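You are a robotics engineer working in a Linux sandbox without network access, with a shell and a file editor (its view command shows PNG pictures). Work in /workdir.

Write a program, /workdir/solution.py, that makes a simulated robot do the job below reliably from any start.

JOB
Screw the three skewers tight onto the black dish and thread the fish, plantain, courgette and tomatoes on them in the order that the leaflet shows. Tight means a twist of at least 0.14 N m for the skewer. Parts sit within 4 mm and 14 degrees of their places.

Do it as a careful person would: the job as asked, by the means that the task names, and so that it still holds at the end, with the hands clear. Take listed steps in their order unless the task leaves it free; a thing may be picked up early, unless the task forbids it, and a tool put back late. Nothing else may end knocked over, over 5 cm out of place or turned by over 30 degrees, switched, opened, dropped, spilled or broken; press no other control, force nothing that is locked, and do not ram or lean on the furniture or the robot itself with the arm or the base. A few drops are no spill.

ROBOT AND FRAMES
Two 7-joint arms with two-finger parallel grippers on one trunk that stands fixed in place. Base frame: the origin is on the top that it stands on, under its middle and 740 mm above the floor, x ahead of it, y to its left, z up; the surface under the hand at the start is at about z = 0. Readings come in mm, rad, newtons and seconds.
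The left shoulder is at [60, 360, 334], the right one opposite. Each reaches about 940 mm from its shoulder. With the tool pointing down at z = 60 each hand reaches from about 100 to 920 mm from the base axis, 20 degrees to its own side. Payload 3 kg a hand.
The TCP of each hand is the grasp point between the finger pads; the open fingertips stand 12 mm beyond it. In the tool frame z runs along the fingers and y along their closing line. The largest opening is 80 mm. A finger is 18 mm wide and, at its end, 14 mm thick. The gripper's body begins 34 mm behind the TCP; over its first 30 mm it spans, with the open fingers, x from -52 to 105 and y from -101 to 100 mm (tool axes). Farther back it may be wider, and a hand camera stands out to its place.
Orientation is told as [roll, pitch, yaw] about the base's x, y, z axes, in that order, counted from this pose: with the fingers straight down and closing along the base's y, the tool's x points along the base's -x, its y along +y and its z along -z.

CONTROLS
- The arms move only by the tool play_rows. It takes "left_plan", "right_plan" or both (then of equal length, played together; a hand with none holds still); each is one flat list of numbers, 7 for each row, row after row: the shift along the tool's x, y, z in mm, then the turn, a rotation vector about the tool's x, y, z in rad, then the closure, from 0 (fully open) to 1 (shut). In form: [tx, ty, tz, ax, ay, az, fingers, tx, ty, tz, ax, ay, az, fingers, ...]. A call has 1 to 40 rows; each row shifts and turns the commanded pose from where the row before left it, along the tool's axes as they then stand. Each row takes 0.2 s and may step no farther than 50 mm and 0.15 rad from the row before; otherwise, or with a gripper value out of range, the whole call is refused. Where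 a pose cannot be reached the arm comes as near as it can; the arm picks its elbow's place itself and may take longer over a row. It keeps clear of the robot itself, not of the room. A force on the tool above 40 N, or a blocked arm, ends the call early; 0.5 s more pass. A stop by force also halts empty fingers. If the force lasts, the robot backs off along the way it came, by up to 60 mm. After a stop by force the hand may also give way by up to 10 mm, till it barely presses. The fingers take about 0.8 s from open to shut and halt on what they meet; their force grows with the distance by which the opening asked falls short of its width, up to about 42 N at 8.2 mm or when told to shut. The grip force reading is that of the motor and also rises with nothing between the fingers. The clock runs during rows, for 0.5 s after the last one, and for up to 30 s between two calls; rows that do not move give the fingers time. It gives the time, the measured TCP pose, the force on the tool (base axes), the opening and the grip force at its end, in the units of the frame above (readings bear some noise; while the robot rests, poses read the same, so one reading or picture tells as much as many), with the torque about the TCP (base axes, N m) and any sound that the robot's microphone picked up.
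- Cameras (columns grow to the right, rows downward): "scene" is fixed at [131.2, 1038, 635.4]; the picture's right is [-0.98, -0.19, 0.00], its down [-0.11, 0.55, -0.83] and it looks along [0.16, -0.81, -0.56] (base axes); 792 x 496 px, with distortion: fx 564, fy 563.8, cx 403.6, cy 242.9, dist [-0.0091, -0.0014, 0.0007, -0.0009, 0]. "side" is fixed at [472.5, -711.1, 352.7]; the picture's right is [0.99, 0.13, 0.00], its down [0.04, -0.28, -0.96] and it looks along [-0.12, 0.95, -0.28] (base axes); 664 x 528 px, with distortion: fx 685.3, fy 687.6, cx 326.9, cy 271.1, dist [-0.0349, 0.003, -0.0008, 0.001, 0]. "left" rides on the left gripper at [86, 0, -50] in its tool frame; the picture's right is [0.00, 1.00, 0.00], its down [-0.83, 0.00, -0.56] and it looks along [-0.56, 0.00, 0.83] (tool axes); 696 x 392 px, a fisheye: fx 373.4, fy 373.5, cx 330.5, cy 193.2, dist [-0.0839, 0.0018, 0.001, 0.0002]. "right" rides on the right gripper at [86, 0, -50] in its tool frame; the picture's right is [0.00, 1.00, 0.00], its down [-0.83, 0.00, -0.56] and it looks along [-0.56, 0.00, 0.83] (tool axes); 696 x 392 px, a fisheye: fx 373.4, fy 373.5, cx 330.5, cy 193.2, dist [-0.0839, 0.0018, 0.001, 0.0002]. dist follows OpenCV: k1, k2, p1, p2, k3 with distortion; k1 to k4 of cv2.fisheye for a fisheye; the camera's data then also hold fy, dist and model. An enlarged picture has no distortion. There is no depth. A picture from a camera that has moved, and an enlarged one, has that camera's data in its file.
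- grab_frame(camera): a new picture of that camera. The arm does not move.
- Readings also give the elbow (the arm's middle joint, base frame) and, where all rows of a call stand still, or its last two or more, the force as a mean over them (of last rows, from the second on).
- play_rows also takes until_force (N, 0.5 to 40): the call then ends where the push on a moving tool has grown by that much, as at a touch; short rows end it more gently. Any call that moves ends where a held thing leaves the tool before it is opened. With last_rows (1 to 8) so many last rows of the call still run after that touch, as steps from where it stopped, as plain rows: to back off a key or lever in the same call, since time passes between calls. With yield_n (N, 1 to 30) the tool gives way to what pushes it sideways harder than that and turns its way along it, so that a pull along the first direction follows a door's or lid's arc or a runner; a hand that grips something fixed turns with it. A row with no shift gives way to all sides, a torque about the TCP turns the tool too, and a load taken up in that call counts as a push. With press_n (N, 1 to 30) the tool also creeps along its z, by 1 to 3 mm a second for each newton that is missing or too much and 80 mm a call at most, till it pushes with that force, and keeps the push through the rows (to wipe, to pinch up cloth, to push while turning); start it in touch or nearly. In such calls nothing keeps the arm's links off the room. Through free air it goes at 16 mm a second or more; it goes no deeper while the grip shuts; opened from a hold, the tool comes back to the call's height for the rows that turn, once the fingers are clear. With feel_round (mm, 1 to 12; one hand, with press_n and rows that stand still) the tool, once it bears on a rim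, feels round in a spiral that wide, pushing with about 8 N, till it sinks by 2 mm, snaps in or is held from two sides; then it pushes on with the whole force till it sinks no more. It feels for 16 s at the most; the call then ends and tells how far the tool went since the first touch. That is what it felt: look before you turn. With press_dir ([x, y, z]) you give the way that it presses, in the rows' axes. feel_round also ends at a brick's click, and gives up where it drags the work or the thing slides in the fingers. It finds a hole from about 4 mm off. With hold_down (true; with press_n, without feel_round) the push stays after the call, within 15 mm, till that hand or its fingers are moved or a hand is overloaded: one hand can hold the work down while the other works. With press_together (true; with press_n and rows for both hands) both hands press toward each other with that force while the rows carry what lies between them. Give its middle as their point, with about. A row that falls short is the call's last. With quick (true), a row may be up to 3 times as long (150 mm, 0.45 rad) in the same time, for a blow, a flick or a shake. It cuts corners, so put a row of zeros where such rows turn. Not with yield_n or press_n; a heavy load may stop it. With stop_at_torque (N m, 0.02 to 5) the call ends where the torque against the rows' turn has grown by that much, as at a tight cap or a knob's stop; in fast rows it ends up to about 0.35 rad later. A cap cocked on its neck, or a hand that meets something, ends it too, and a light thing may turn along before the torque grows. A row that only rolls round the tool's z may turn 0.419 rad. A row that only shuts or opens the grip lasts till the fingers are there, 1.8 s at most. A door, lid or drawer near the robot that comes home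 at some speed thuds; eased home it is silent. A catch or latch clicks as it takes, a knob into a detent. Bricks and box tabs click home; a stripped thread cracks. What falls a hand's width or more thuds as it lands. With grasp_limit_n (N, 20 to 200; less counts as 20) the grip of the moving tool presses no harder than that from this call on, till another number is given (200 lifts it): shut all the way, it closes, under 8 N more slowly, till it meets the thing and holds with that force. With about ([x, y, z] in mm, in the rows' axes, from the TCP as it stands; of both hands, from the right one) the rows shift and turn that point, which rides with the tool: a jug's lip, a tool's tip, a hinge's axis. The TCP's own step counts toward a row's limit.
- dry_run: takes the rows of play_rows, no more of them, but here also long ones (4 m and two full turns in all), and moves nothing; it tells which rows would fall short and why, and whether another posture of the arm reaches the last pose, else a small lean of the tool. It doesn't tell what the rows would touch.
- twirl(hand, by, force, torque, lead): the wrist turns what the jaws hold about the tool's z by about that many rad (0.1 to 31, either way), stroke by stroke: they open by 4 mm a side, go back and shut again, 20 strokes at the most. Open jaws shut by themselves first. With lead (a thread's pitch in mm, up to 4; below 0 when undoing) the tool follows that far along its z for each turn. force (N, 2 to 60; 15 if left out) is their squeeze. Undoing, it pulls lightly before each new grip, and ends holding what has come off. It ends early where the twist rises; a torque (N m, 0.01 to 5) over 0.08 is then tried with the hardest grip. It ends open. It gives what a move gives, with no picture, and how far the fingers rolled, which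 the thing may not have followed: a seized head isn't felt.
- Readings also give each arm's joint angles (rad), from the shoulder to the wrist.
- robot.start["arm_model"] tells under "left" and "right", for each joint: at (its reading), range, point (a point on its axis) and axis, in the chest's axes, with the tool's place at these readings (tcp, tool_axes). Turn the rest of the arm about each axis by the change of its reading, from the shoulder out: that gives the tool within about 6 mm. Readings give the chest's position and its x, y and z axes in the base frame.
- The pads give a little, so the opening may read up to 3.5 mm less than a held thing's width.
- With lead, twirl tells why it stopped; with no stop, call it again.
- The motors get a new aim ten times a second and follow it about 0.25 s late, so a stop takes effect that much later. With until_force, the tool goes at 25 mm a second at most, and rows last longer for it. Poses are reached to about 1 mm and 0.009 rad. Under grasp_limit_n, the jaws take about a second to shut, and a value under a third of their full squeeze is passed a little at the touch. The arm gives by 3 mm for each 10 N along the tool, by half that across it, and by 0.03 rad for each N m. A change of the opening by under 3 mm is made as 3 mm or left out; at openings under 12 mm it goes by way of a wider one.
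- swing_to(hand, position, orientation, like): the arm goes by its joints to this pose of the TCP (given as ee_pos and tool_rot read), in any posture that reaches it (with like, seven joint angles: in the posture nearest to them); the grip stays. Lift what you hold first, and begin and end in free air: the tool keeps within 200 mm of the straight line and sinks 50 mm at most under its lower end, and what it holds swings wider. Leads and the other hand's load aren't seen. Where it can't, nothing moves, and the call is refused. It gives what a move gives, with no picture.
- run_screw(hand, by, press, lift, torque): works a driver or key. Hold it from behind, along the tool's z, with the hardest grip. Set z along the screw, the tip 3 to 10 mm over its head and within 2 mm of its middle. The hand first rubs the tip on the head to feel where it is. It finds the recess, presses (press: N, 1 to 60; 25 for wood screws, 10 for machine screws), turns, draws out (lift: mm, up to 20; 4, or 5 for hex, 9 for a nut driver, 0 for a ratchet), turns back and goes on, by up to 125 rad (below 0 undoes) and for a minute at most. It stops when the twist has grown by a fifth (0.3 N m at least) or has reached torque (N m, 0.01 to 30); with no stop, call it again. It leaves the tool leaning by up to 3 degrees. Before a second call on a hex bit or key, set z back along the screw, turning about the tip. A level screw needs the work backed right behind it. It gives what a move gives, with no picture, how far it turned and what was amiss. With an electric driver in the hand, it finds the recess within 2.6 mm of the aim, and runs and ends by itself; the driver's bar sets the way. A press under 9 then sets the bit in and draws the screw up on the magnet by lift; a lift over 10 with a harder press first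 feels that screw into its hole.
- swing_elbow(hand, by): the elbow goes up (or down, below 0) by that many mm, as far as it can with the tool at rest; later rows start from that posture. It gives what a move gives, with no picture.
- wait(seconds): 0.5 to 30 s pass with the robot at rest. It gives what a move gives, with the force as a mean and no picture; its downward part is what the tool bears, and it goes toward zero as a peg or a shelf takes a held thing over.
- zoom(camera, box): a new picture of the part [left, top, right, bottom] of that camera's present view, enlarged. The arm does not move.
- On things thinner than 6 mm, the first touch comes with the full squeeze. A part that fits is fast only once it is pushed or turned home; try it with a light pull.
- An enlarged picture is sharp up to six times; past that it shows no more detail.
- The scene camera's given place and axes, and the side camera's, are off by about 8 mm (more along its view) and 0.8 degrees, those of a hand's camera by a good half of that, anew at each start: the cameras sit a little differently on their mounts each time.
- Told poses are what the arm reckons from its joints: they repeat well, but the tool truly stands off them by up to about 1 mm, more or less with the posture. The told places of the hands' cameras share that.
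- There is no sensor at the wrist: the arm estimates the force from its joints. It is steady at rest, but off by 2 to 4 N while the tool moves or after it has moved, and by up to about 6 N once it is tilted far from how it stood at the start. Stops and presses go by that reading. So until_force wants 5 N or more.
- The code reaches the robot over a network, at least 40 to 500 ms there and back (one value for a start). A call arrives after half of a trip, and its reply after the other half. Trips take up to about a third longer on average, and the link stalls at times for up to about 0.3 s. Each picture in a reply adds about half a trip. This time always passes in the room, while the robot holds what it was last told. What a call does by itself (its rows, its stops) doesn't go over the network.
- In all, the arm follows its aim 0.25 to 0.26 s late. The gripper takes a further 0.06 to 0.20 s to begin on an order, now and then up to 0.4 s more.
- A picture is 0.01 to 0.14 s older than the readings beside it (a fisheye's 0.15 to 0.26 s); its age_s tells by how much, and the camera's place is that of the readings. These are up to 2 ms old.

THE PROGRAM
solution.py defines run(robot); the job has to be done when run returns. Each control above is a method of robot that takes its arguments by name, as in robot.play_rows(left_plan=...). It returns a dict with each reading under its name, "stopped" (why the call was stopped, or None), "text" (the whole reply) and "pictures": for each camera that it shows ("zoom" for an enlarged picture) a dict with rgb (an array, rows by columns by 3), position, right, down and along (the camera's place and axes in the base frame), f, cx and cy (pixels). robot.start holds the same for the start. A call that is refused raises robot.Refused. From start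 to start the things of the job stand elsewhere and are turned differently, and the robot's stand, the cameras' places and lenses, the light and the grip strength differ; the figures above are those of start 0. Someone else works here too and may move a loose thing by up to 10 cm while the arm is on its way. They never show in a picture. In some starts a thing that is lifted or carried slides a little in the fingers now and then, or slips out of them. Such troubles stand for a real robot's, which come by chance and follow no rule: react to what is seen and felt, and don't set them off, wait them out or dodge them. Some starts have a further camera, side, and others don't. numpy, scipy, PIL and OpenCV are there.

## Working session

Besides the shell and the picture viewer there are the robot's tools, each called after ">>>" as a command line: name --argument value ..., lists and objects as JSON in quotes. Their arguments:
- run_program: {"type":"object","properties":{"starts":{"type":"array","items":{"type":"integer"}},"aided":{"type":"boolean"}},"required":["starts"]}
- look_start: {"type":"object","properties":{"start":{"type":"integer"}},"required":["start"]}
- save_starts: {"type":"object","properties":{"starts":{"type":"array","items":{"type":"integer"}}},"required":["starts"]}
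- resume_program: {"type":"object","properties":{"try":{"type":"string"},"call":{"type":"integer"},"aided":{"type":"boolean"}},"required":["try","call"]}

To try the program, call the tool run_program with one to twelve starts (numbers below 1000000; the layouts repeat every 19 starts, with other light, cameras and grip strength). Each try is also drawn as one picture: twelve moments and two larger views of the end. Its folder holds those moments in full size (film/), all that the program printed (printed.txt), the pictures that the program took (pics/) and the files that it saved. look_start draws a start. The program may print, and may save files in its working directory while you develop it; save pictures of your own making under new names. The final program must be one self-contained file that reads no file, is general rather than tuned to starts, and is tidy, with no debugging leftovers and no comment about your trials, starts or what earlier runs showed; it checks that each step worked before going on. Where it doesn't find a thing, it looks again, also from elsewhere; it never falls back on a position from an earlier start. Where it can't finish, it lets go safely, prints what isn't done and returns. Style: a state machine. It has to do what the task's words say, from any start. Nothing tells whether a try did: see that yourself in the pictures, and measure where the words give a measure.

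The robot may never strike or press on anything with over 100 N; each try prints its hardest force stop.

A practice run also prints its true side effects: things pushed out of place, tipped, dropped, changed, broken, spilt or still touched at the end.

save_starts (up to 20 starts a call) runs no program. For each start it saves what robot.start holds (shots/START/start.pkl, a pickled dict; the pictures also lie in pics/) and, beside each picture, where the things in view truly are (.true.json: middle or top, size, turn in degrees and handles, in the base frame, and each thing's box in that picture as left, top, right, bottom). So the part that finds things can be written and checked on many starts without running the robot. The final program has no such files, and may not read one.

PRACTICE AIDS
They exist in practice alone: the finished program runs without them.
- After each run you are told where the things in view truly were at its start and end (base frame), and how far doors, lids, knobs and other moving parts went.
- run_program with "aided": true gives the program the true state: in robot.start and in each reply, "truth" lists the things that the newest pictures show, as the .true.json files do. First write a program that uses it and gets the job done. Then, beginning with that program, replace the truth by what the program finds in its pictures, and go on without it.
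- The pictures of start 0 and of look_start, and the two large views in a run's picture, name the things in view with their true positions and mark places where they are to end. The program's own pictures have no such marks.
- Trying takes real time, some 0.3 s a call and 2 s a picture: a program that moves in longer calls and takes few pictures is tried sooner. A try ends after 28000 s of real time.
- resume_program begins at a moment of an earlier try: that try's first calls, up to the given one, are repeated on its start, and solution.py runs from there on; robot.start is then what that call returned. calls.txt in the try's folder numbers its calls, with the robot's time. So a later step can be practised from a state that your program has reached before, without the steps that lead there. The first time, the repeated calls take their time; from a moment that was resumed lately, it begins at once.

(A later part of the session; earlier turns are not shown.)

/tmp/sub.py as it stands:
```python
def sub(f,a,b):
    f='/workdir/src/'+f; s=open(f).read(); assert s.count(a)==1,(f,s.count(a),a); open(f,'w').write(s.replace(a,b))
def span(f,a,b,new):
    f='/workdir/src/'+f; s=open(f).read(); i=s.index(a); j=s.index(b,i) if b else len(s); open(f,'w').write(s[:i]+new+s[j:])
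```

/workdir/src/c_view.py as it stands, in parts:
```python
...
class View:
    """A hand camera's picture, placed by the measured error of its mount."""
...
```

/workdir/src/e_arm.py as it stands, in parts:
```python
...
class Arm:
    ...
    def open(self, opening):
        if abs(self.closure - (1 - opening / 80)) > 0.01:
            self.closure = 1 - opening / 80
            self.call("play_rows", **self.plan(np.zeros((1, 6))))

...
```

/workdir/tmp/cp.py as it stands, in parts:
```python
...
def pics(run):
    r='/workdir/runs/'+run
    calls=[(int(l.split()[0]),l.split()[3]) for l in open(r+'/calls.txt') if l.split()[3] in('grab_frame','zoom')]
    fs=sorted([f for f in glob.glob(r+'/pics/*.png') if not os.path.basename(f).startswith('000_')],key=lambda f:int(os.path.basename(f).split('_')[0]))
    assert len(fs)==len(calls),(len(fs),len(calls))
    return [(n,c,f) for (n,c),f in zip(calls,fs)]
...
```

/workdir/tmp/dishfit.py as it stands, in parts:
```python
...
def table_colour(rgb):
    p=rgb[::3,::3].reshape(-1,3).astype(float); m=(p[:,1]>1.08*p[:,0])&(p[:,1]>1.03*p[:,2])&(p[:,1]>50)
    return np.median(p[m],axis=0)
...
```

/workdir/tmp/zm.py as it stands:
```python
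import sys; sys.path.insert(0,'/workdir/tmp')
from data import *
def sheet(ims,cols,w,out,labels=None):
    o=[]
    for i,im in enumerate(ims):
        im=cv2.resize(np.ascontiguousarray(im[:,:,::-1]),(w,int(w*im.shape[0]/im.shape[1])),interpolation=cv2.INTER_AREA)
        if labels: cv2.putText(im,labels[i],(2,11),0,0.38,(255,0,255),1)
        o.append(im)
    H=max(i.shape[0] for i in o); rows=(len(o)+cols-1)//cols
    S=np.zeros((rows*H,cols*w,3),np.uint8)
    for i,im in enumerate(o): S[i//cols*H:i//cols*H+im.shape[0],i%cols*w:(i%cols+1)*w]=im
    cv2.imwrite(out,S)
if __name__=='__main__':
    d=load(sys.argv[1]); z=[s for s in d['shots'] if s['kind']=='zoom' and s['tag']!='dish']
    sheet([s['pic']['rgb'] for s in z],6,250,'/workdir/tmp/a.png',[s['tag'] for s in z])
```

```bash
cd /workdir; sed -n 1,350p src/h_job.py
```

```text
from g_plan import *

# The leaflet's three skewers, from the one farthest from the dish's tab, each from the bottom up.
RECIPES = (
    (PLANTAIN, FISH, COURGETTE, TOMATO),
    (COURGETTE, TOMATO, PLANTAIN, FISH),
    (FISH, COURGETTE, TOMATO, PLANTAIN),
)
MOST_TROUBLES = 14
NUT_GRIP = 32  # N; from 12 N on, the fingers slip round the nut only at a twist above 0.14 N m
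THREAD_ANGLE = 19.6  # a little more than the thread's three turns
MOST_ASKEW = np.radians(9)
SURVEY_POSES = ((480, 403, 42), (480, 420, 12), (160, 420, 12), (160, 403, 42))  # y, x, lean
CALIBRATION_POSES = (  # yaw from the arm's own direction, lean, sideways shift
    (0, 34, 130),
    (0, 34, -130),
    (0, 5, 0),
    (90, 15, 0),
    (150, 5, 0),
    (-90, 15, 0),
    (-150, 5, 0),
    (60, 45, 0),
    (-60, 45, 0),
    (0, 55, 0),
    (0, 45, 70),
)


class Job:
    """The state machine. Each state does one step, checks it and gives the next state."""

    def __init__(self, robot):
        self.robot = robot
        self.arms = [Arm(robot, "left"), Arm(robot, "right")]
        for arm, other in (self.arms, self.arms[::-1]):
            arm.bounds = robot_bounds(other)
        self.scene = Scene(RECIPES)
        self.post = self.thing = self.held = self.grasp = self.descent = None
        self.lifted = False
        self.surveys = self.troubles = self.misses = 0

    def run(self, state):
        while state:
            try:
                state = state()
            except (Trouble, self.robot.Refused, np.linalg.LinAlgError, cv2.error) as trouble:
                print(f"{state.__name__}: {trouble}")
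                self.troubles += 1
                state = self.recover if self.troubles < MOST_TROUBLES + 6 else self.report

    # Getting about

    def use(self, arm):
        """Makes this the working arm, with the other one out of its way."""
        for other in self.arms:
            if other is not arm:
                self.park(other)
        self.arm = arm

    def park(self, arm):
        if not arm.parked:
            self.arm = arm
            if not any(self.go(*pose) for pose in arm.parking):
                raise Trouble(f"the {arm.side} arm has no way aside")
            arm.parked = True

    def go(self, p, R):
        """Brings the working hand to a pose in free air; False where there is no way."""
        arm, boxes = self.arm, hand_boxes(80)
        goal = arm.joints.posture(p, R)
        if goal is None:
            return False
        if self.held:
            load = self.held.balls()[:, :3]
            boxes = np.r_[boxes, [[load.min(axis=0) - 5, load.max(axis=0) + 5]]]
        arm.rise(cruise(self.held))
        for stops in routes(arm, self.scene.obstacles(self.held and self.thing), goal, boxes):
            if all(arm.swing(*arm.joints.forward(q)[:2], q) for q in stops[:-1]):
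                return arm.swing(p, R, goal)
        return False

    def begin(self, descents):
        """Brings a hand to the top of the first of these descents that it can get to."""
        tried = []
        for descent in (descent for descent in descents if tried.count(descent.arm) < 8):
            arm = descent.arm
            self.use(arm)
            if not self.held:
                arm.open(descent.opening)
            if self.go(descent.top, descent.R) and arm.can_pass([descent.ready, descent.p]):
                self.descent = descent
                return True
            tried.append(arm)
        return False

    def with_either_arm(self, descents, without):
        """The usable descents of the working arm, and then those of the other."""
        for arm in sorted(self.arms, key=lambda arm: arm is not self.arm):
            yield from usable(descents(arm), self.scene.obstacles(without))

    def lower(self, below=0.0, step=4, force=8):
        """Goes to the end of the descent, or so far below; gives by how much something stopped the hand."""
        descent = self.descent
        end = descent.p - below * UP
        stopped = self.arm.feel(end, descent.R, step, until_force=force)
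        return np.linalg.norm(self.arm.pose()[0] - end) if stopped else 0.0

    def withdraw(self):
        """Goes back up the way that the hand came down."""
        arm, descent = self.arm, self.descent
        if descent and arm.aim[0][2] < descent.ready[2] - 2:
            way = unit(descent.ready - descent.p)
            arm.move(arm.aim[0] + way * (descent.ready[2] - arm.aim[0][2]) / way[2], arm.aim[1], 12)
        self.descent = None
        arm.rise(cruise(self.held))

    def release(self, opening):
        self.arm.open(opening)
        self.held = None
        self.withdraw()

    def holds(self, held):
        """Whether the fingers have such a thing; a soft one may lie between them with next to no force."""
        arm, breadth = self.arm, held.breadth()
        if held.kind in SOFT and arm.read("gripper_force") < 0.8 and arm.read("opening") < breadth + 3.3:
            view, (p, R) = arm.picture(), arm.pose()
            return view.masks[held.kind.seed][view.circle(p + R @ held.centre, 17)].mean() > 0.08
        return arm.read("gripper_force") > 0.7 and 0.7 * breadth - 1 < arm.read("opening") < breadth + 7

    def held_pose(self):
        p, R = self.arm.pose()
        return p + R @ self.held.centre, R @ self.held.axes

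    def look(self, target, earlier, wish=None):
        """A wide view of the target, along another sight than the earlier ones."""
        for p, R in look_poses(self.arm, around(self.scene.obstacles(), target, 250), target, earlier, wish):
            if self.go(p, R):
                earlier.append(R @ CAMERA_SIGHT)
                return self.arm.picture()
        raise Trouble("there is no place to look from")

    def check_dish(self, view):
        """Measures the dish anew; False where it is not as it was, and had to be looked for."""
        scene, swell = self.scene, self.arm.swell
        hiding = [post.balls(scene.dish) for post in scene.posts]
        if self.held:
            hiding.append(Thing(self.held.kind, *self.held_pose()).balls())
        dish, quality = scene.dish.refitted([view.without(hiding)], swell, 10)
        if quality > 0.4 and np.linalg.norm(dish.stud(0, 0) - scene.dish.stud(0, 0)) < 8:
            scene.dish = dish
            return True
        self.withdraw()
        self.troubles += 0.5
        sights, views = [], []
        for _ in range(4):
            views.append(self.look(dish.stud(1, 15), sights))
            dish, quality = (scene.find_dish(views, swell) or dish).refitted(views, swell, 10)
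            if quality > 0.5 and len(views) > 1:
                scene.dish = dish
                return False
        raise Trouble("the dish is not to be seen")

    # States: getting to know the table

    def start(self):
        for arm in self.arms:
            p, R = arm.aim
            arm.feel(np.r_[p[:2], max(p[2], 400)], R, 35)
        return self.survey

    def survey(self):
        """Maps the table and lists the things on it, from somewhere else each time."""
        if self.troubles >= MOST_TROUBLES:
            return self.finish
        scene, views = self.scene, {}
        aside = (0, 1, -1)[self.surveys % 3]
        self.surveys += 1
        self.thing = None
        for arm in sorted(self.arms, key=lambda arm: arm is not self.arm):
            self.use(arm)
            arm.open(80)
            poses = [([x, arm.outward * y + 90 * aside, 430.0], np.radians(lean)) for y, x, lean in SURVEY_POSES]
            views[arm] = [arm.picture() for p, lean in poses if self.go(np.array(p), hand_axes(0.3 * aside, lean))]
        every = [view for some in views.values() for view in some]
        scene.map_table(every)
        dish = scene.find_dish(every)
        if dish is None:
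            raise Trouble("the dish is not to be seen")
        scene.dish = dish
        for arm in sorted(self.arms, key=lambda arm: arm is not self.arm):
            if not arm.mount.any():
                self.calibrate(arm, views[arm])
        scene.map_table(every)
        scene.find_things(every)
        return self.choose

    def calibrate(self, arm, surveyed):
        """Measures how a hand's camera sits on its mount, from the dish's outline in many views."""
        self.use(arm)
        dish, views = self.scene.dish, []
        target = dish.stud(1, 15)
        ahead = np.arctan2(*(target - arm.joints.shoulder)[1::-1])
        for yaw, lean, shift in CALIBRATION_POSES:
            R = hand_axes(ahead + np.radians(yaw), np.radians(lean))
            if len(views) < 6 and self.go(viewpoint(target, R, shift), R):
                views.append(arm.picture())
        near = [view for view in surveyed if np.linalg.norm((view.eye - target)[:2]) < 330]
        outlines = dish.outlines(views + near, 28)

        def misfit(x):
            for outline in outlines:
                outline.view.place(x[3:9])
            return np.concatenate([Dish(*x[:3]).misfit(outline, x[9]) for outline in outlines])

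        if len(outlines) < 4:
            raise Trouble("too few views show the dish")
        spread = [10, 10, 0.1, 3, 3, 3, 0.005, 0.005, 0.005, 0.3]
        either_way = [np.r_[dish.numbers + [0, 0, half_turn], np.zeros(6), -0.6] for half_turn in (0, np.pi)]
        x = max((fit(misfit, start, spread) for start in either_way), key=lambda x: agreement(misfit(x)))
        if agreement(misfit(x)) < 0.55:
            raise Trouble("the views of the dish do not agree")
        self.scene.dish, arm.mount, arm.swell = Dish(*x[:3]), x[3:9], x[9]
        for view in surveyed:
            view.place(arm.mount)

    def choose(self):
        """Picks the next step: first the skewers, then the food layer by layer."""
        posts = self.scene.posts
        layer = min(post.threaded for post in posts)
        self.thing, self.lifted, self.misses = None, False, 0
        self.post = self.next_post()
        if layer == len(RECIPES[0]) or self.troubles >= MOST_TROUBLES:
            return self.finish
        if not any(post.has_skewer for post in posts):
            for thing in filter(self.cornered, self.scene.loose):
                self.use(self.arms[int(thing.centre[1] < 0)])
                return self.move_aside(thing)
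        if self.post is None:
            wanted = [(post, post.recipe[layer]) for post in posts if post.threaded == layer]
        elif self.post.has_skewer:
            return self.tighten if self.post.screwed else self.screw
        else:
            wanted = [(self.post, SKEWER)]
        things = [(post, thing) for post, kind in wanted for thing in self.scene.loose if thing.kind is kind]
        if not things:
            raise Trouble(f"no {wanted[0][1].name} is to be seen")
        arm, self.post, self.thing = min(((arm, *pair) for arm in self.arms for pair in things), key=self.effort)
        self.use(arm)
        return self.locate

    def cornered(self, thing):
        """Whether the finished skewers would bar the way to a piece that has not been tried yet."""
        scene = self.scene
        studs = [scene.dish.stud(post.index, 0) for post in scene.posts]
        if thing.kind is SKEWER or thing.failures or distance.cdist(studs, [thing.centre]).min() > 230:
            return False
        obstacles = np.vstack([scene.furniture, scene.dish.balls(), *(column(*stud[:2], 145, 21) for stud in studs)])
        piece = Thing(thing.kind, [*thing.centre[:2], scene.ground(thing.centre) + thing.kind.height / 2], np.eye(3))
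        return not any(any(usable(grasps(arm, piece), obstacles)) for arm in self.arms)

    def move_aside(self, thing):
        self.post, self.thing = None, thing
        thing.failures += 0.5
        return self.locate

    def next_post(self):
        """The post to work on, in an order that leaves a way to every nut; if it can be, the middle one first."""
        posts = [post for post in self.scene.posts if not post.tight]
        posts.sort(key=lambda post: (not post.has_skewer, post.index != 1))
        if len(posts) > 1 and not posts[0].has_skewer:
            for order in itertools.permutations(posts):
                if all(self.nut_in_reach(post, order[:i]) for i, post in enumerate(order)):
                    return order[0]
        return posts[0] if posts else None

    def nut_in_reach(self, post, standing):
        dish = self.scene.dish
        skewers = [Thing(SKEWER, dish.stud(other.index, NUT_TOP)).balls() for other in standing]
        obstacles = np.vstack([self.scene.obstacles(post), *skewers])
        return any(any(usable(nut_grasps(arm, dish, post), obstacles)) for arm in self.arms)

    def effort(self, option):
        arm, post, thing = option
        places = np.array([thing.centre, self.scene.dish.stud(post.index, 0)])
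        reach = np.linalg.norm((places - arm.joints.shoulder)[:, :2], axis=1)
        strain = np.maximum(350 - reach, 0) / 150 + np.maximum(reach - 620, 0) / 60
        in_the_way = np.linalg.norm(thing.centre - self.scene.dish.stud(1, 0)) < 140
        return strain.sum() + 0.5 * (arm is not self.arm) + thing.failures - 2 * in_the_way

    # States: fetching a thing

    def locate(self):
        if self.troubles >= MOST_TROUBLES:
            return self.finish
        self.measure(self.thing)
        return self.pick

    def measure(self, thing):
        """Finds a loose thing's pose by looking at it from two or more sides."""
        glimpses, sights, wish = [], [], None
        self.arm.open(80)
        for _ in range(6):
            wide, before = self.look(thing.centre, sights, wish), thing.centre
            place = self.scene.follow(wide).get(thing, thing.centre)
            if thing.centre is not before:
                glimpses = []
            glimpse = self.scene.glimpse(self.arm.enlarged(wide, place, 45), thing, place, 12)
            glimpses += [glimpse] * int(glimpse.found)
            if len(sights) > len(glimpses) + 2:
                break
            if len(glimpses) < 2:
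                continue
            centre, axes, quality = self.scene.resting_pose(glimpses)
            if quality < 0.55:
                glimpses = glimpses[-1:]
                continue
            turned = skin_sides([g.view for g in glimpses], centre, axes) if thing.kind is FISH else [axes]
            thing.centre, thing.axes = centre, turned[0]
            if len(turned) == 1 or len(glimpses) > 3:
                return
            wish = unit(sum(-axes[:, 1] * [1, 1, 0] for axes in turned[:2]) + 0.01 * turned[0][:, 1] * [-1, -1, 0])
        self.scene.unconfirmed.append(thing)
        raise Trouble(f"the {thing.kind.name} is not where it was")

    def to_post(self, arm, held):
        """The usable descents that bring a held thing onto its post; one that is only moved aside has no post."""
        descents = deliveries(arm, held, self.scene.dish, self.post) if self.post else []
        return usable(descents, self.scene.obstacles(self.post, self.thing))

    def to_stand(self, arm, held):
        """Those that stand it upright on the bare table, where it can be taken anew."""
        return self.to_table(arm, held, upright(held))

    def to_table(self, arm, held, poses=None):
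        """Those that put it on the bare table, as it lay unless poses are given."""
        obstacles = self.scene.obstacles(self.thing)
        for spot in free_spots(self.scene, obstacles):
            yield from usable(set_downs(arm, held, spot, [(self.thing.axes, 0)] if poses is None else poses), obstacles)

    def good_grasps(self):
        """The usable grasps from which the thing can be brought to its post, then those that lead to a new grip."""
        obstacles, verdicts = self.scene.obstacles(self.thing), {}
        arms = sorted(self.arms, key=lambda arm: arm is not self.arm)
        onward = (self.to_post, self.to_stand, self.to_table)
        for manner, goals in ((grasps, onward), (fingertip_grasps, onward[1:])):
            passes = {arm: list(itertools.tee(usable(manner(arm, self.thing), obstacles), 3)) for arm in arms}
            for ways, arm in itertools.product(goals, arms):
                for grasp in passes[arm].pop():
                    held = grasp.held
```

```bash
cd /workdir; sed -n 351,700p src/h_job.py
```

```text
                    shape = held.axes if held.kind is FISH else held.axes[:, 2]
                    key = ways, arm, tuple(shape.round(1).ravel()), held.centre.round(-1).sum()
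                    if key not in verdicts:
                        verdicts[key] = any(ways(arm, held))
                    if verdicts[key]:
                        yield grasp

    def pick(self):
        """Takes the thing, after a last look from close by."""
        thing = self.thing
        if not self.begin(self.good_grasps()):
            return self.make_room
        arm, grasp = self.arm, self.descent
        arm.move(grasp.ready, grasp.R)
        centre, quality = thing.centre, 1.0
        if not (thing.kind is SKEWER and thing.lies()):
            glimpse = self.scene.glimpse(arm.picture(), thing, thing.centre, 9)
            centre, _, quality = adjusted([glimpse], thing.centre, thing.axes, 3 * np.eye(3)[:2])
        if quality < 0.4 or np.linalg.norm(centre - thing.centre) > 4:
            self.withdraw()
            thing.failures += 0.5
            self.troubles += 0.25
            return self.locate
        shift = (centre - thing.centre) / 2
        thing.centre, grasp.p = thing.centre + shift, grasp.p + shift
        if self.lower(step=5) > 3:
            return self.miss
        arm.grip(grasp.held)
        if not self.holds(grasp.held):
            return self.miss
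        if thing.kind is SKEWER and not thing.lies() and self.scene.boards[0].covers(thing.centre):
            self.scene.pegs.append(balls([*thing.centre[:2], PEG_TOP - 4], 4))
        self.grasp, self.held, self.lifted = grasp, grasp.held, True
        self.held.centre += (grasp.p - arm.pose()[0]) @ grasp.R * [1, 0, 1]
        self.withdraw()
        return self.carry

    def miss(self):
        """Backs off from a grasp that failed, so as to try another."""
        print(f"pick: the fingers did not get the {self.thing.kind.name}")
        self.thing.missed.append(self.descent.R[:, 1])
        self.thing.failures += 0.5
        self.troubles += 0.5
        self.release(self.descent.opening)
        return self.locate

    def make_room(self):
        """Where the hand has no way to a thing or a post: measures the things round it, then moves one aside."""
        goal = self.thing or self.post
        near = self.scene.neighbours(goal.balls() if self.thing else goal.balls(self.scene.dish))
        unmeasured = [thing for thing in near if thing.axes is None]
        for thing in unmeasured:
            self.measure(thing)
        if unmeasured:
            return self.pick if self.thing else self.choose
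        print(f"make_room: there is no way to the {self.thing.kind.name if self.thing else 'skewer'}")
        goal.failures += 3
        self.troubles += 0.5
        if not near or goal.failures < 6:
            return self.choose
        return self.move_aside(min(near, key=lambda thing: thing.failures))

    def carry(self):
        """Brings the held thing over its post, or sets it down where this grip will not do."""
        self.check_hold()
        return self.align if self.begin(self.to_post(self.arm, self.held)) else self.set_down

    def check_hold(self):
        if not self.holds(self.held):
            raise Trouble(f"the {self.held.kind.name} has slipped out of the fingers")

    def slide(self):
        """How far the held piece shows to have slid in the fingers, across the camera's sight."""
        wide, (centre, axes), R = self.arm.picture(), self.held_pose(), self.arm.pose()[1]
        across = unit(np.cross(centre - wide.eye, R[:, 1]))
        found = adjusted([Glimpse(wide, self.held.kind, centre, 14)], centre, axes, [4 * across, R[:, 1]])[0]
        return (found - centre) @ across

    def find_nut(self, wide):
        """Measures where the held skewer's nut hangs; its rod may have slid down or turned in the fingers."""
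        (centre, axes), (p, R), held = self.held_pose(), self.arm.pose(), self.held
        glimpse = Glimpse(self.arm.enlarged(wide, centre, 45), SKEWER, centre, 18)
        aside = [4 * np.cross(R[:, 1], axes[:, 2]), R[:, 1]]
        found, _, quality = adjusted([glimpse], centre, axes, [*aside, 4 * axes[:, 2]])
        if (centre - found) @ axes[:, 2] < 3:
            found, _, quality = adjusted([glimpse], centre, axes, aside)
        if quality > 0.6:
            found = (found - p) @ R
            angle = np.arctan2(*found[::2]) - np.arctan2(*held.centre[::2])
            held.centre, held.axes = found, turn("y", angle * (abs(angle) > 0.045)) @ held.axes

    def align(self):
        """Measures the dish and the held thing, and brings the two into line."""
        arm = self.arm
        for _ in range(4):
            wide = arm.picture()
            self.check_hold()
            if not self.check_dish(wide):
                return self.carry
            self.scene.follow(wide, self.thing)
            if self.held.kind is SKEWER:
                self.find_nut(wide)
            p, R = arm.aim
            options = deliveries(arm, self.held, self.scene.dish, self.post)
            descent = max(options, key=lambda option: np.trace(option.R @ R.T), default=None)
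            if descent is None or not descent.possible(self.scene.obstacles(self.post, self.thing)):
                self.withdraw()
                self.troubles += 0.5
                return self.carry
            self.descent = descent
            if np.linalg.norm((descent.ready - p)[:2]) > 15:
                arm.rise(descent.top[2])
                arm.move(descent.top, descent.R)
            arm.move(descent.ready, descent.R, 25)
            if np.linalg.norm(descent.ready - p) < 5:
                return self.seat if self.held.kind is SKEWER else self.thread
        raise Trouble(f"the {self.held.kind.name} does not come into line")

    def set_down(self):
        """Puts the held thing on the table or, failing that, back where it was taken."""
        self.withdraw()
        self.check_hold()
        if not any(self.begin(ways(self.arm, self.held)) for ways in (self.to_stand, self.to_table)):
            self.thing.missed.append(self.grasp.R[:, 1])
            self.thing.failures += 1
            if not self.begin([self.grasp]):
                raise Trouble(f"there is no room for the {self.held.kind.name}")
        descent = self.descent
        self.arm.move(descent.ready, descent.R)
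        self.lower(below=8 if self.held.kind is SKEWER else 2, step=2, force=6)
        if "blocked" in (self.arm.reading["stopped"] or ""):
            self.scene.bare &= np.linalg.norm(FLOOR - descent.p[:2], axis=2) > 60
            raise Trouble("the arm is blocked short of the table")
        self.thing.centre, self.thing.axes = self.held_pose()[0], None
        self.troubles += 0.25
        self.release(descent.opening + 10)
        return self.choose

    # States: fitting a thing

    def seat(self):
        """Sets the skewer's nut over the stud."""
        arm, highest = self.arm, NUT_TOP + 8
        self.lower(below=1, step=2, force=6)
        if self.held_pose()[0][2] > highest:
            felt = arm.feel(*arm.aim, press_n=6, feel_round=4, press_dir=(-UP @ arm.aim[1]).tolist())
            highest += 6 * ("held from two sides" in (felt or ""))
        self.check_hold()
        if self.held_pose()[0][2] > highest:
            raise Trouble("the nut does not go over the stud")
        self.scene.put_on(self.post, self.thing)
        self.held = self.thing = None
        if arm.aim[1][2, 2] > -0.998:
            self.release(40)
        return self.screw

    def screw(self):
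        """Spins the skewer down its thread till it stops."""
        if not self.descent:
            if not self.reach_post(rod_grasps):
                return self.make_room
            if not 2.5 < self.arm.shut(200) < 12:
                raise Trouble("the fingers did not get the skewer")
        left, stopped = THREAD_ANGLE, None
        while left > 1 and not stopped:
            rolled, stopped = self.arm.twirl(left)
            left -= max(rolled, 3)
        if stopped and not ("too hard" in stopped or "twist" in stopped):
            raise Trouble(stopped)
        self.post.screwed = True
        self.release(26)
        return self.tighten

    def reach_post(self, ways):
        """Brings open fingers round the post's skewer or its top piece; False where there is no way."""
        scene, post = self.scene, self.post
        if not self.begin(self.with_either_arm(lambda arm: ways(arm, scene.dish, post), self.thing or post)):
            return False
        arm, descent, before = self.arm, self.descent, scene.dish.stud(post.index, 0)
        if not self.check_dish(arm.picture()):
            return self.reach_post(ways)
        shift = scene.dish.stud(post.index, 0) - before
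        descent.p = descent.p + shift
        arm.move(descent.top + shift, descent.R)
        if self.lower(step=6) > 3:
            raise Trouble("something stopped the hand short of the skewer")
        return True

    def tighten(self):
        """Turns the nut, stroke by stroke, till its teeth show that it stands while the firm grip slips round it."""
        if not self.reach_post(nut_grasps):
            return self.make_room
        arm, post, teeth = self.arm, self.post, []
        (p, R), nut = arm.aim, self.scene.dish.stud(post.index, NUT_TOP)
        for stroke in range(7):
            if not 18 < arm.shut(NUT_GRIP) < 31 or arm.read("gripper_force") < 12:
                raise Trouble("the fingers did not get the nut")
            arm.move(p, self.descent.turned, 20)
            arm.open(34)
            arm.move(p, R)
            if stroke:
                teeth.append(knurl(arm.enlarged(arm.picture(), nut, 22), nut))
            post.tight = len(teeth) > 1 and np.cos(teeth[-1] - teeth[-2]).mean() > 0.4
            if post.tight:
                break
        self.withdraw()
        post.screwed = post.tight
        self.troubles += 2 * (not post.tight)
        return self.choose

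    def mouth(self):
        """The place of the lower end of the held piece's hole."""
        centre, axes = self.held_pose()
        return centre - self.held.kind.height / 2 * axes[:, 2]

    def thread(self):
        """Lowers the piece over the skewer's tip, feeling round for its hole if need be, and lets it slide down."""
        arm, kind, R = self.arm, self.held.kind, self.descent.R
        above = self.scene.dish.stud(self.post.index, TIP + 8)
        aside = [3.5 * turn("z", np.radians(way)) @ np.cross(UP, R[:, 1]) for way in (0, 180, 60, 240, 120, 300)]
        before = self.slide() if kind is TOMATO else 0.0
        for offset in [0 * UP, *aside]:
            for _ in range(3):
                shift = above + offset - self.mouth()
                if np.linalg.norm(shift) > 0.7:
                    arm.nudge(shift)
            start = arm.aim[0]
            stopped = arm.feel(start - 19 * UP, R, 1.2, until_force=6)
            if self.mouth()[2] < TIP - 4:
                break
            arm.rise(start[2])
        else:
            print(f"thread: the {kind.name} does not go over the tip")
            return self.set_down
        self.check_hold()
        if kind is TOMATO and abs(self.slide() - before) > 2.5:
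            print("thread: the tip has pushed the tomato aside")
            return self.set_down
        if not stopped:
            arm.feel(np.r_[start[:2], self.descent.p[2]], R, 3, until_force=6)
        self.release(self.descent.opening)
        return self.inspect

    def inspect(self):
        """Looks whether the thing has come to rest where it belongs."""
        post, kind, dish = self.post, self.thing.kind, self.scene.dish
        height = NUT_TOP + 3 if kind is SKEWER else post.level(post.threaded) + kind.height / 2
        place, sights = dish.stud(post.index, height), []
        wide = self.arm.picture()
        for looks in range(3):
            if looks or not wide.sample(wide.open, place + ring(16, 0)).all():
                wide = self.look(place, sights)
            close = self.arm.enlarged(wide, place, 45)
            post.askew = askew(close, kind, place, dish.axes) if kind.corners else 0.0
            glimpse = self.scene.glimpse(close, self.thing, place, 14)
            centre, _, quality = adjusted([glimpse], place, turn("z", post.askew) @ dish.axes, np.diag([1, 1, 8]))
            if quality > (0.5 if kind is SKEWER else 0.3) and np.linalg.norm(centre - place) < 8:
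                if kind is FISH:
                    post.askew += self.find_skin(close, np.r_[centre[:2], height])
                if abs(post.askew) > MOST_ASKEW and self.misses < 6:
                    return self.straighten
                post.crooked += [kind.name] * int(abs(post.askew) > np.radians(14))
                self.scene.put_on(post, self.thing)
                return self.choose
        print(f"inspect: the {kind.name} is not on its post")
        self.troubles += 0.25
        return self.survey

    def find_skin(self, view, centre):
        """The angle from the side on which the threaded fish should have its skin to the side that has it."""
        views, sights = [view], [unit(centre - view.eye)]
        for angle in np.radians([0, 90, -90, 180]):
            axes = turn("z", self.post.askew + angle) @ self.scene.dish.axes
            showing = sum(skin_showing(view, centre, axes) for view in views)
            for _ in range(2):
                if -0.1 < showing < 0.03:
                    views.append(self.arm.enlarged(self.look(centre, sights, -axes[:, 1]), centre, 45))
                    showing += skin_showing(views[-1], centre, axes)
            if showing > -0.05:
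                return angle
        return 0.0

    def straighten(self):
        """Turns a piece on its skewer till it faces as the leaflet shows."""
        self.misses += 1
        if self.reach_post(top_piece_grasps):
            arm, (p, R), axis = self.arm, self.arm.aim, self.scene.dish.stud(self.post.index, 0)
            arm.grip(self.descent.held)
            arm.move(axis + self.descent.turned @ R.T @ (p - axis), self.descent.turned, 12)
            arm.open(self.descent.opening)
            arm.move(p, R)
            self.withdraw()
        return self.inspect

    # States: mishaps and the end

    def recover(self):
        """Backs off, and goes on with what the hand still holds or else takes stock."""
        arm = self.arm
        arm.call("wait", seconds=0.5)
        if self.thing:
            self.thing.failures += 1
        if self.held and self.holds(self.held):
            self.withdraw()
            self.misses += 1
            return self.carry if self.misses % 3 and self.troubles < MOST_TROUBLES else self.set_down
        self.release(max(arm.read("opening") + 8 * (self.held is not None or arm.read("gripper_force") > 1), 30))
        lifted, self.lifted = self.lifted, False
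        return self.inspect if lifted and self.thing and self.post else self.survey

    def finish(self):
        for arm in sorted(self.arms, key=lambda arm: arm is not self.arm):
            self.park(arm)
        return self.report

    def report(self):
        for post in self.scene.posts:
            missing = [kind.name for kind in post.recipe[post.threaded :]]
            if not post.tight:
                print(f"Not done: skewer {post.index + 1} is not screwed tight.")
            if missing:
                print(f"Not done: skewer {post.index + 1} lacks {', '.join(missing)}.")
            for name in post.crooked:
                print(f"Not done: the {name} on skewer {post.index + 1} is not turned as the leaflet shows.")


def run(robot):
    job = Job(robot)
    job.run(job.start)
```

```bash
cd /workdir; cat src/dev.py; for f in tmp/cp.py tmp/sh.py tmp/x.sh tmp/e_stop.py tmp/e_skewers.py tmp/sub.py tmp/ld.py build.py; do echo "## $f"; cat $f; done; ls runs/069_start151 runs/069_start148; ls runs/069_start151/pics | wc -l
```

```text
# ---- development hooks
import pickle,time as _t,os,glob,sys as _sys
RESUME=None
np.set_printoptions(suppress=True,precision=2,linewidth=200)
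D=dict(time=0,truth=[],shots=[],state='',n=0,job=None)
def _kind(n): return {k.name:k for k in (*KINDS,SKEWER)}[n]
class _P(pickle.Pickler):
    def persistent_id(s,o):
        if isinstance(o,Kind): return ('kind',o.name)
        if isinstance(o,Proxy): return ('robot',)
        if isinstance(o,type) and o.__name__ in('Job','Arm','Scene','Dish','WoodenBoard','BlueBoard','Post','Thing','Descent','Kinematics'): return ('class',o.__name__)
        if isinstance(o,dict) and 'pictures' in o: return ('reading',{k:v for k,v in o.items() if k not in('pictures','truth')})
class _U(pickle.Unpickler):
    def persistent_load(s,p): return _kind(p[1]) if p[0]=='kind' else D['robot'] if p[0]=='robot' else globals()[p[1]] if p[0]=='class' else p[1]
_L=open('log.txt','a')
_print=print
def print(*a,**k): _print(*a,file=_L,flush=True); _print(*a) if not str(a[0]).startswith(('  ','==')) else None
def log(*a): print('  ',*a)
class Proxy:
    def __init__(s,r): s.r=r; s.start=r.start; s.Refused=r.Refused
    def __getattr__(s,n):
        def f(**k):
            D['n']+=1
            try: r=getattr(s.r,n)(**k)
            except s.Refused as e: log('REFUSED',n,str(e)[:80],np.round(k.get('position',0))); raise
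            D['time']=r.get('time',D['time'])
            if r.get('pictures'):
                T=r.get('truth') or []; D['truth']=T['things'] if isinstance(T,dict) else T
            h=k.get('hand') or ('left' if 'left_plan' in k else 'right')
            extra=[l for l in r['text'].split('\n') if not l.startswith(('left','right','chest','time','stopped','head','hardest','stops so'))] if n in('twirl','play_rows','swing_to','wait') else []
            if n=='swing_to' and not r.get('stopped') and np.abs(np.array(r[h+'_joint angles'])-k['like']).max()>0.2: log('POSTURE',np.array(r[h+'_joint angles']),np.array(k['like']))
            if n=='dry_run':
                if 'every row is in reach' not in r['text']: log('DRY',r['text'][:300])
                return r
            if r.get('stopped') or any(extra) or any(x in k for x in('until_force','stop_at_torque','grasp_limit_n','press_n')) and len(k.get(h+'_plan',[]))!=14:
                log('#%d'%D['n'],n,{a:b for a,b in k.items() if a in('until_force','stop_at_torque','grasp_limit_n','press_n')},r[h+'_ee_pos'],'F',r[h+'_force'],'Tz',r[h+'_ft_torque'][2],'op',r[h+'_opening'],r[h+'_gripper_force'],(r['stopped'] or '')[:110].replace('the force on the tool changed by as much as was asked; the commanded pose now lies on the row','TOUCH'),' | '.join(extra)[:300])
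            return r
        return f
def truth_of(kind,c):
    T=[t for t in D['truth'] if kind.name in t['name'] and t['size'][0]<60]
    if not T: return ''
    def cen(t): return np.array(t['centre'],float)-([0,0,54] if kind is SKEWER else 0)
    t=min(T,key=lambda t:np.linalg.norm(cen(t)-c)); return 'err %s tilt %s yaw %s'%((c-cen(t)).round(1),t['tilt'],t['yaw'])
def _pose(A): return 'tilt %.0f yaw %.0f'%(np.degrees(np.arccos(min(1,A[2,2]))),np.degrees(np.arctan2(A[1,0],A[0,0])))
_adj=adjusted
def adjusted(g,c,A,*a,**k):
    r=_adj(g,c,A,*a,**k); who=_sys._getframe(1).f_code.co_name
    if who not in('fit_piece','<listcomp>','slide'): log(who,g[0].kind.name,r[0].round(1),'d',(r[0]-c).round(1),_pose(r[1]),'q %.2f'%r[2],'||',truth_of(g[0].kind,r[0]))
    return r
_fp=fit_piece
def fit_piece(g):
    r=_fp(g); log('fit',len(g),r[0].round(1),_pose(r[1]),'q %.2f'%r[2],'||',truth_of(g[0].kind,r[0])); return r
_fl=fit_lying
def fit_lying(v,n):
    r=_fl(v,n); log('lying',r[0].round(1),r[1][:,2].round(2),'q %.2f'%r[2],'||',truth_of(SKEWER,r[0]+54*r[1][:,2]-54*UP)); return r
_rf=Dish.refitted
def _refitted(s,*a):
    d,q=_rf(s,*a); log('dish',d.numbers.round(3),'d',(d.numbers-s.numbers).round(2),'q %.2f'%q); return d,q
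Dish.refitted=_refitted
_cal=Job.calibrate
def _calibrate(s,arm,v):
    _cal(s,arm,v); log('calibrated',arm.side,arm.mount[:3],np.degrees(arm.mount[3:]),'swell %.2f'%arm.swell,s.scene.dish.numbers,[(t['centre'],t['yaw']) for t in D['truth'] if 'dish' in t['name']])
Job.calibrate=_calibrate
_beg=Job.begin
def _begin(s,d):
    r=_beg(s,d)
    if r: d=s.descent; log('descent',d.arm.side,d.p.round(),'yaw %.0f lean %.0f roll %.0f'%(np.degrees(np.arctan2(-d.R[0,1],d.R[1,1])),np.degrees(np.arcsin(d.R[2,0])),np.degrees(np.arcsin(d.R[2,1]))),d.held and (d.held.centre.round(1),d.held.axes[:,2].round(2)))
    else: log('no descent')
    return r
Job.begin=_begin
_view=Arm.view
def _v(s,pic):
    v=_view(s,pic); j=D['job']; q={k:x for k,x in pic.items() if k!='rgb'}; q['png']=cv2.imencode('.png',pic['rgb'])[1]
    D['shots'].append(dict(state=D['state'],n=D['n'],hand=s.side,pic=q,p=s.pose()[0],R=s.pose()[1],mount=s.mount,T=s.table,swell=s.swell,opening=float(s.read('opening')),truth=D['truth'],kind=j.thing and j.thing.kind.name,
        thing=j.thing and (j.thing.centre,j.thing.axes),held=j.held and (j.held.centre,j.held.axes),dish=j.scene.dish and j.scene.dish.numbers,post=j.post and (j.post.index,j.post.threaded)))
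    return v
Arm.view=_v
_ease=Arm.ease_shut
def _e(s,*a):
    n=D['n']; _ease(s,*a); log('eased',D['n']-n,'%.1f'%a[0],'%.2f'%(80-80*s.closure),s.read('opening'),s.read('gripper_force'))
Arm.ease_shut=_e
_slide=Job.slide
def _s(s):
    r=_slide(s); c=s.held_pose()[0]; log('slide %.1f'%r,'grip',s.arm.read('opening'),s.arm.read('gripper_force'),truth_of(s.held.kind,c)); return r
Job.slide=_s
_feel=Arm.feel
def _f(s,p,R,step=3,**k):
    r=_feel(s,p,R,step,**k); j=D['job']
    if D['state']=='thread' and j.held and 'until_force' in k: log('depth %.1f'%(TIP-j.mouth()[2]),'off',(j.mouth()-j.scene.dish.stud(j.post.index,0))[:2].round(1),'STOP' if r else '')
    return r
Arm.feel=_f
_ask=askew
def askew(v,k,c,A):
    r=_ask(v,k,c,A); log('askew %.0f'%np.degrees(r),'dish %.0f'%np.degrees(np.arctan2(A[1,0],A[0,0])),truth_of(k,c)); return r
_sk=skin_showing
def skin_showing(v,c,A):
    r=_sk(v,c,A)
    if D['state']=='inspect': log('skin %.3f'%r,'facing %.2f'%(-A[:,1]@unit(v.eye-c+17*A[:,1])),_pose(A))
    return r
_kn=knurl
def knurl(v,c):
    k=_kn(v,c); log('knurl','%.2f'%np.cos(k-D.get('k',k)).mean(),[t['yaw'] for t in D['truth'] if np.linalg.norm(np.array(t['centre'][:2])-c[:2])<6 and t['centre'][2]>50]); D['k']=k; return k
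def peek(s,tag):
    if not D['truth']: return
    D['robot'].grab_frame(camera='scene'); log('TRUTH',tag,[(t['centre'],t['yaw'],t['tilt']) for t in D['truth'] if np.linalg.norm(np.array(t['centre'][:2])-s.scene.dish.stud(s.post.index,0)[:2])<25])
_tw=Arm.twirl
def _twirl(s,a):
    r=_tw(s,a); peek(D['job'],'twirl'); return r
Arm.twirl=_twirl
def _wrap(name):
    f=getattr(Job,name)
    def g(s):
        D['state']=name
        with open('st_%04d_%s.pkl'%(D['n'],name),'wb') as o: _P(o).dump(s)
        print('== #%d t=%.0f cpu=%.0f %s %s %s'%(D['n'],D['time'],_t.process_time(),name,s.arm.side,(s.thing.kind.name,s.thing.centre.round(),s.post and s.post.index) if s.thing else ''),flush=True)
        r=f(s)
        if name in('tighten','inspect'): peek(s,name)
        if name=='survey': log([(t.kind.name[:4],*t.centre[:2].round().astype(int).tolist()) for t in s.scene.loose])
        return r
    g.__name__=name; setattr(Job,name,g)
for _n in [n for n in 'start survey choose locate pick miss make_room carry align set_down seat screw tighten thread inspect straighten recover finish report push_down raise_skewer review'.split() if hasattr(Job,n)]: _wrap(_n)
def run(robot):
    D['robot']=robot=Proxy(robot)
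    try:
        if RESUME:
            job=_U(open(RESUME,'rb')).load(); n,state=os.path.basename(RESUME)[3:-4].split('_',1); D['n']=int(n)
        else: job,state=Job(robot),'start'
        if RESUME: _sys.path.insert(0,'/workdir/tmp'); __import__('up').upgrade(job)
        D['job']=job; job.run(getattr(job,state))
    finally: pickle.dump(D['shots'],open('shots.pkl','wb'))
## tmp/cp.py
# cp.py cols w RUN a b [zoom|frame] : pictures of a clean run by call number
import sys,glob,os,cv2; sys.path.insert(0,'/workdir/tmp')
from zm import sheet
def pics(run):
    r='/workdir/runs/'+run
    calls=[(int(l.split()[0]),l.split()[3]) for l in open(r+'/calls.txt') if l.split()[3] in('grab_frame','zoom')]
    fs=sorted([f for f in glob.glob(r+'/pics/*.png') if not os.path.basename(f).startswith('000_')],key=lambda f:int(os.path.basename(f).split('_')[0]))
    assert len(fs)==len(calls),(len(fs),len(calls))
    return [(n,c,f) for (n,c),f in zip(calls,fs)]
if __name__=='__main__':
    cols,w,run,a,b,*k=sys.argv[1:]
    P=[p for p in pics(run) if int(a)<=p[0]<=int(b) and (not k or (p[1]=='zoom')==(k[0]=='zoom'))]
    sheet([cv2.imread(f)[...,::-1] for _,_,f in P],int(cols),int(w),'/workdir/tmp/a.png',['#%d %s'%(n,os.path.basename(f)) for n,_,f in P])
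## tmp/sh.py
import sys; sys.path.insert(0,'/workdir/tmp'); sys.path.insert(0,'/workdir/src')
from zm import sheet
from h_job import *
import pickle,glob
np.set_printoptions(suppress=True,precision=2,linewidth=200)
KN={k.name:k for k in (*KINDS,SKEWER)}
def shots(r): return pickle.load(open(r+'/shots.pkl','rb'))
def mk(s):
    pic=dict(s['pic']); pic['rgb']=cv2.imdecode(pic['png'],1)
    v=View(pic,s['R'],s['mount'],s['T']); padded=finger_boxes(s['opening'])+[[-3],[3]]
    v.open=~np.any([v.cover(s['p']+b@s['R'].T) for b in corners(padded)],axis=0); return v
def iszoom(s): return s['pic'].get('model')!='fisheye'
def draw(g,c,A):
    im=g.view.rgb.copy(); im[~g.view.open]//=2; k=max(1,int(g.view.scale(c)/2.5))
    for o,col in((g.outline,(255,0,255)),(g.face,(0,255,255))):
        if o:
            for u in o.pixels: cv2.circle(im,tuple(int(a) for a in u),k,col,-1)
    if g.hole is not None: cv2.circle(im,tuple(int(a) for a in g.view.pixels(g.view.eye+g.hole*100)[0]),2*k,(0,255,255),-1)
    cv2.polylines(im,[cv2.convexHull(np.int32(g.view.pixels(g.kind.body@A.T+c)))],True,(255,255,0),max(1,k-1))
    return im
if __name__=='__main__':
    # sh.py cols width run:state[:zoom|frame] or run:n0-n1 ...
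    ims=[];lab=[]
    for a in sys.argv[3:]:
        r,sel,*k=a.split(':')
        for s in shots(glob.glob('/workdir/runs/'+r)[0]):
            ok=s['state']==sel if sel[0].isalpha() else int(sel.split('-')[0])<=s['n']<=int(sel.split('-')[-1])
            if ok and (not k or iszoom(s)==(k[0]=='zoom')): ims.append(mk(s).rgb); lab.append('%s #%d %s'%(r,s['n'],s['state']))
    sheet(ims[:36],int(sys.argv[1]),int(sys.argv[2]),'/workdir/tmp/a.png',lab)
## tmp/x.sh
#!/bin/bash
cd /workdir; f=$(ls /workdir/runs/$1/st_$(printf %04d $2)_*.pkl | tail -1); echo $f; python build.py dev $f; [ -n "$3" ] && cat $3 >> solution.py; true
## tmp/e_stop.py

Job.choose=lambda s: None
## tmp/e_skewers.py
_choose_all=Job.choose
def _choose_sk(s):
    if all(p.tight for p in s.scene.posts): return None
    return _choose_all(s)
_choose_sk.__name__='choose'; Job.choose=_choose_sk
## tmp/sub.py
def sub(f,a,b):
    f='/workdir/src/'+f.removesuffix('.py')+'.py'; s=open(f).read(); assert s.count(a)==1,(f,s.count(a),a); open(f,'w').write(s.replace(a,b))
def span(f,a,b,new):
    f='/workdir/src/'+f.removesuffix('.py')+'.py'; s=open(f).read(); i=s.index(a); j=s.index(b,i) if b else len(s); open(f,'w').write(s[:i]+new+s[j:])
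## tmp/ld.py
from sh import *
import h_job
class _U(pickle.Unpickler):
    def persistent_load(s,p): return KN[p[1]] if p[0]=='kind' else None if p[0]=='robot' else getattr(h_job,p[1]) if p[0]=='class' else p[1]
def state(run,n,name='*'): return __import__('up').upgrade(_U(open(sorted(glob.glob('/workdir/runs/%s/st_%04d_%s.pkl'%(run,n,name)))[0],'rb')).load())
def ang(R): return 'yaw %.0f lean %.0f roll %.0f'%(np.degrees(np.arctan2(-R[0,1],R[1,1])),np.degrees(np.arcsin(R[2,0])),np.degrees(np.arcsin(R[2,1])))
def why(d,obstacles):
    obstacles=around(obstacles,d.p,400); j,boxes=d.arm.joints,hand_boxes(d.opening)
    g=gap(obstacles,d.p,d.R,boxes)
    if g<d.margin:
        k=np.argmin([gap(obstacles,d.p,d.R,b[None]) for b in boxes]); i=np.argmin([clearance(o[None],d.p,d.R,boxes[k][None]) for o in obstacles]); return 'end %.0f box %d %s'%(g,k,obstacles[i].round())
    q=j.posture(d.top,d.R)
    if q is None: return 'top reach'
    if body_gap(d.arm,q)<SWING_GAP+3: return 'top body'
    for p,R in [(p,d.R) for p in (*np.linspace(d.top,d.ready,3),d.p)]+[(d.p,d.turned)]:
        q=j.solve(p,R,q,free=ELBOW_UP,margin=0.05)
        if q is None: return 'reach'
        if arm_gap(d.arm,obstacles,q)<5: return 'arm gap'
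        if body_gap(d.arm,q)<-6: return 'body'
    way=np.r_[np.linspace(d.p,d.ready,6),np.linspace(d.ready,d.top,12)[1:]]; gaps=[gap(obstacles,p,d.R,boxes) for p in way]
    if min(gaps)<d.margin: return 'way %d %.0f'%(np.argmin(gaps),min(gaps))
    if gaps[-1]<=CRUISE_GAP: return 'top gap %.0f'%gaps[-1]
    if gap(obstacles,d.p,d.turned,boxes)<d.margin: return 'turned'
    return 'OK'
if __name__=='__main__':
    j=state(sys.argv[1],int(sys.argv[2])); O=j.scene.obstacles(j.thing); print(j.thing.centre,j.thing.axes.T)
    for arm in j.arms:
        for d in list(grasps(arm,j.thing))[1::3]:
            w=why(d,O); print(arm.side,ang(d.R),d.held.axes[:,2].round(2),w,(any(j.to_post(arm,d.held)),any(j.to_stand(arm,d.held))) if w=='OK' else '') if arm.side in sys.argv or w=='OK' else 0
## build.py
import sys,re,glob
out=[open('/workdir/src/00_head.txt').read()]
for f in sorted(glob.glob('/workdir/src/[a-h]_*.py')):
    out.append(re.sub(r'^from [a-h]_\w+ import \*\n','',open(f).read(),flags=re.M).strip('\n'))
s=out[0]+'\n'+out[1]
for part in out[2:]: s+=('\n\n\n')+part
s+='\n'
if 'dev' in sys.argv: s+='\n\n'+open('/workdir/src/dev.py').read().replace('RESUME=None','RESUME=%r'%(sys.argv[2] if len(sys.argv)>2 else None))
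open('/workdir/solution.py','w').write(s); print(len(s.split('\n')),'lines')
runs/069_start148:
calls.txt
film
film.png
pics
printed.txt
solution.py

runs/069_start151:
calls.txt
film
film.png
pics
printed.txt
solution.py
604
```

```bash
cd /workdir; cat runs/069_start148/printed.txt; echo; cat runs/069_start151/printed.txt; sed -n '350,370p;420,445p' runs/069_start148/calls.txt | cut -c1-120; ls runs/069_start148/pics | sed -n 1,20p; cat $(ls runs/069_start148/pics/*.json | sed -n 30p) | head -c 900
```

```text
carry: the fish has slipped out of the fingers
inspect: the fish is not on its post
locate: the fish is not where it was
make_room: the fish is not where it was
locate: the fish is not where it was
locate: the fish is not where it was
locate: the fish is not where it was
carry: the tomato has slipped out of the fingers
inspect: the tomato is not on its post
locate: the fish is not where it was
choose: no fish is to be seen
locate: the fish is not where it was
choose: no fish is to be seen
choose: no fish is to be seen
choose: no fish is to be seen
Not done: skewer 2 lacks fish.

pick: stopped in row 4 (right hand): the held thing left the tool; the commanded pose is now the measured one
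inspect: the skewer is not on its post
locate: the skewer is not where it was
locate: the skewer is not where it was
locate: the skewer is not where it was
locate: the skewer is not where it was
locate: the skewer is not where it was
locate: the skewer is not where it was
locate: the skewer is not where it was
locate: the skewer is not where it was
locate: the skewer is not where it was
locate: the skewer is not where it was
locate: the skewer is not where it was
locate: the skewer is not where it was
locate: the skewer is not where it was
Not done: skewer 1 lacks plantain, fish, courgette, tomato.
Not done: skewer 2 lacks courgette, tomato, plantain, fish.
Not done: skewer 3 is not screwed tight.
Not done: skewer 3 lacks fish, courgette, tomato, plantain.
350 803.0 s grab_frame
351 803.5 s zoom
352 808.4 s swing_to
353 811.1 s swing_to
354 812.5 s wait
355 812.7 s grab_frame
356 813.1 s zoom
357 815.6 s swing_to
358 816.9 s wait
359 817.1 s grab_frame
360 817.5 s zoom
361 824.2 s swing_to
362 825.5 s wait
363 825.8 s grab_frame
364 826.2 s zoom
365 829.8 s play_rows
366 831.5 s swing_to
367 831.7 s dry_run
368 833.7 s play_rows
369 834.9 s wait
370 835.2 s grab_frame
420 908.5 s swing_to
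421 909.8 s wait
422 910.0 s grab_frame
423 916.0 s swing_to
424 918.8 s swing_to
425 920.0 s wait
426 920.3 s grab_frame
427 920.7 s zoom
428 923.2 s swing_to
429 924.4 s wait
430 924.7 s grab_frame
431 925.1 s zoom
432 931.2 s swing_to
433 932.4 s wait
434 932.7 s grab_frame
435 933.1 s zoom
436 936.0 s swing_to
437 937.2 s wait
438 937.4 s grab_frame
439 937.9 s zoom
440 940.0 s swing_to
441 941.2 s wait
442 941.5 s grab_frame
443 941.9 s zoom
444 943.4 s wait
445 946.0 s swing_to
000_left.json
000_left.png
000_right.json
000_right.png
000_scene.json
000_scene.png
000_side.json
000_side.png
007_left.json
007_left.png
011_left.json
011_left.png
014_left.json
014_left.png
018_left.json
018_left.png
023_right.json
023_right.png
027_right.json
027_right.png
{"position": [269.2, 138.9, 284.3], "right": [0.8677, 0.4971, -0.0018], "down": [0.4129, -0.7185, 0.5597], "along": [0.2769, -0.4864, -0.8287], "f": 1746.5, "cx": 360.3, "cy": 348.7, "age_s": 0.212}
```

```bash
cd /workdir; export OMP_NUM_THREADS=1; cat > tmp/cv.py <<'E'
# views of a clean run
import json
from sh import *
from cp import pics
def load(f):
    p=json.load(open(f[:-4]+'.json')); p['rgb']=cv2.imread(f)[...,::-1].copy(); return p
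def views(run,a,b):
    P=pics(run); T={}; out=[]; wide=None
    for n,c,f in P:
        side='left' if 'left' in f else 'right' if 'right' in f else side
        if side not in T: T[side]=table_colour(load(f)['rgb'])
        if a<=n<=b:
            v=View(load(f),np.eye(3),np.zeros(6),T[side]); v.n=n; v.side=side
            if c=='zoom': v.wide=wide
            else: wide=v
            out.append(v)
    return out
def tint(v,m,col=(255,0,255)):
    im=v.rgb.copy(); im[m]=im[m]//2+np.uint8(col)//2; return im
E
cat > tmp/q.py <<'E'
from cv import *
V=[v for v in views('069_start148',425,445)+views('069_start148',685,704) if v.wide][:8]
ims=[]
for v in V:
    ims+=[v.rgb,tint(v,v.masks['fish']),tint(v,v.masks['flesh'],(0,255,255))]
sheet(ims,6,300,'/workdir/tmp/a.png',[str(v.n) for v in V for _ in range(3)])
E
cd tmp; python q.py
```

```text
(no output)
```

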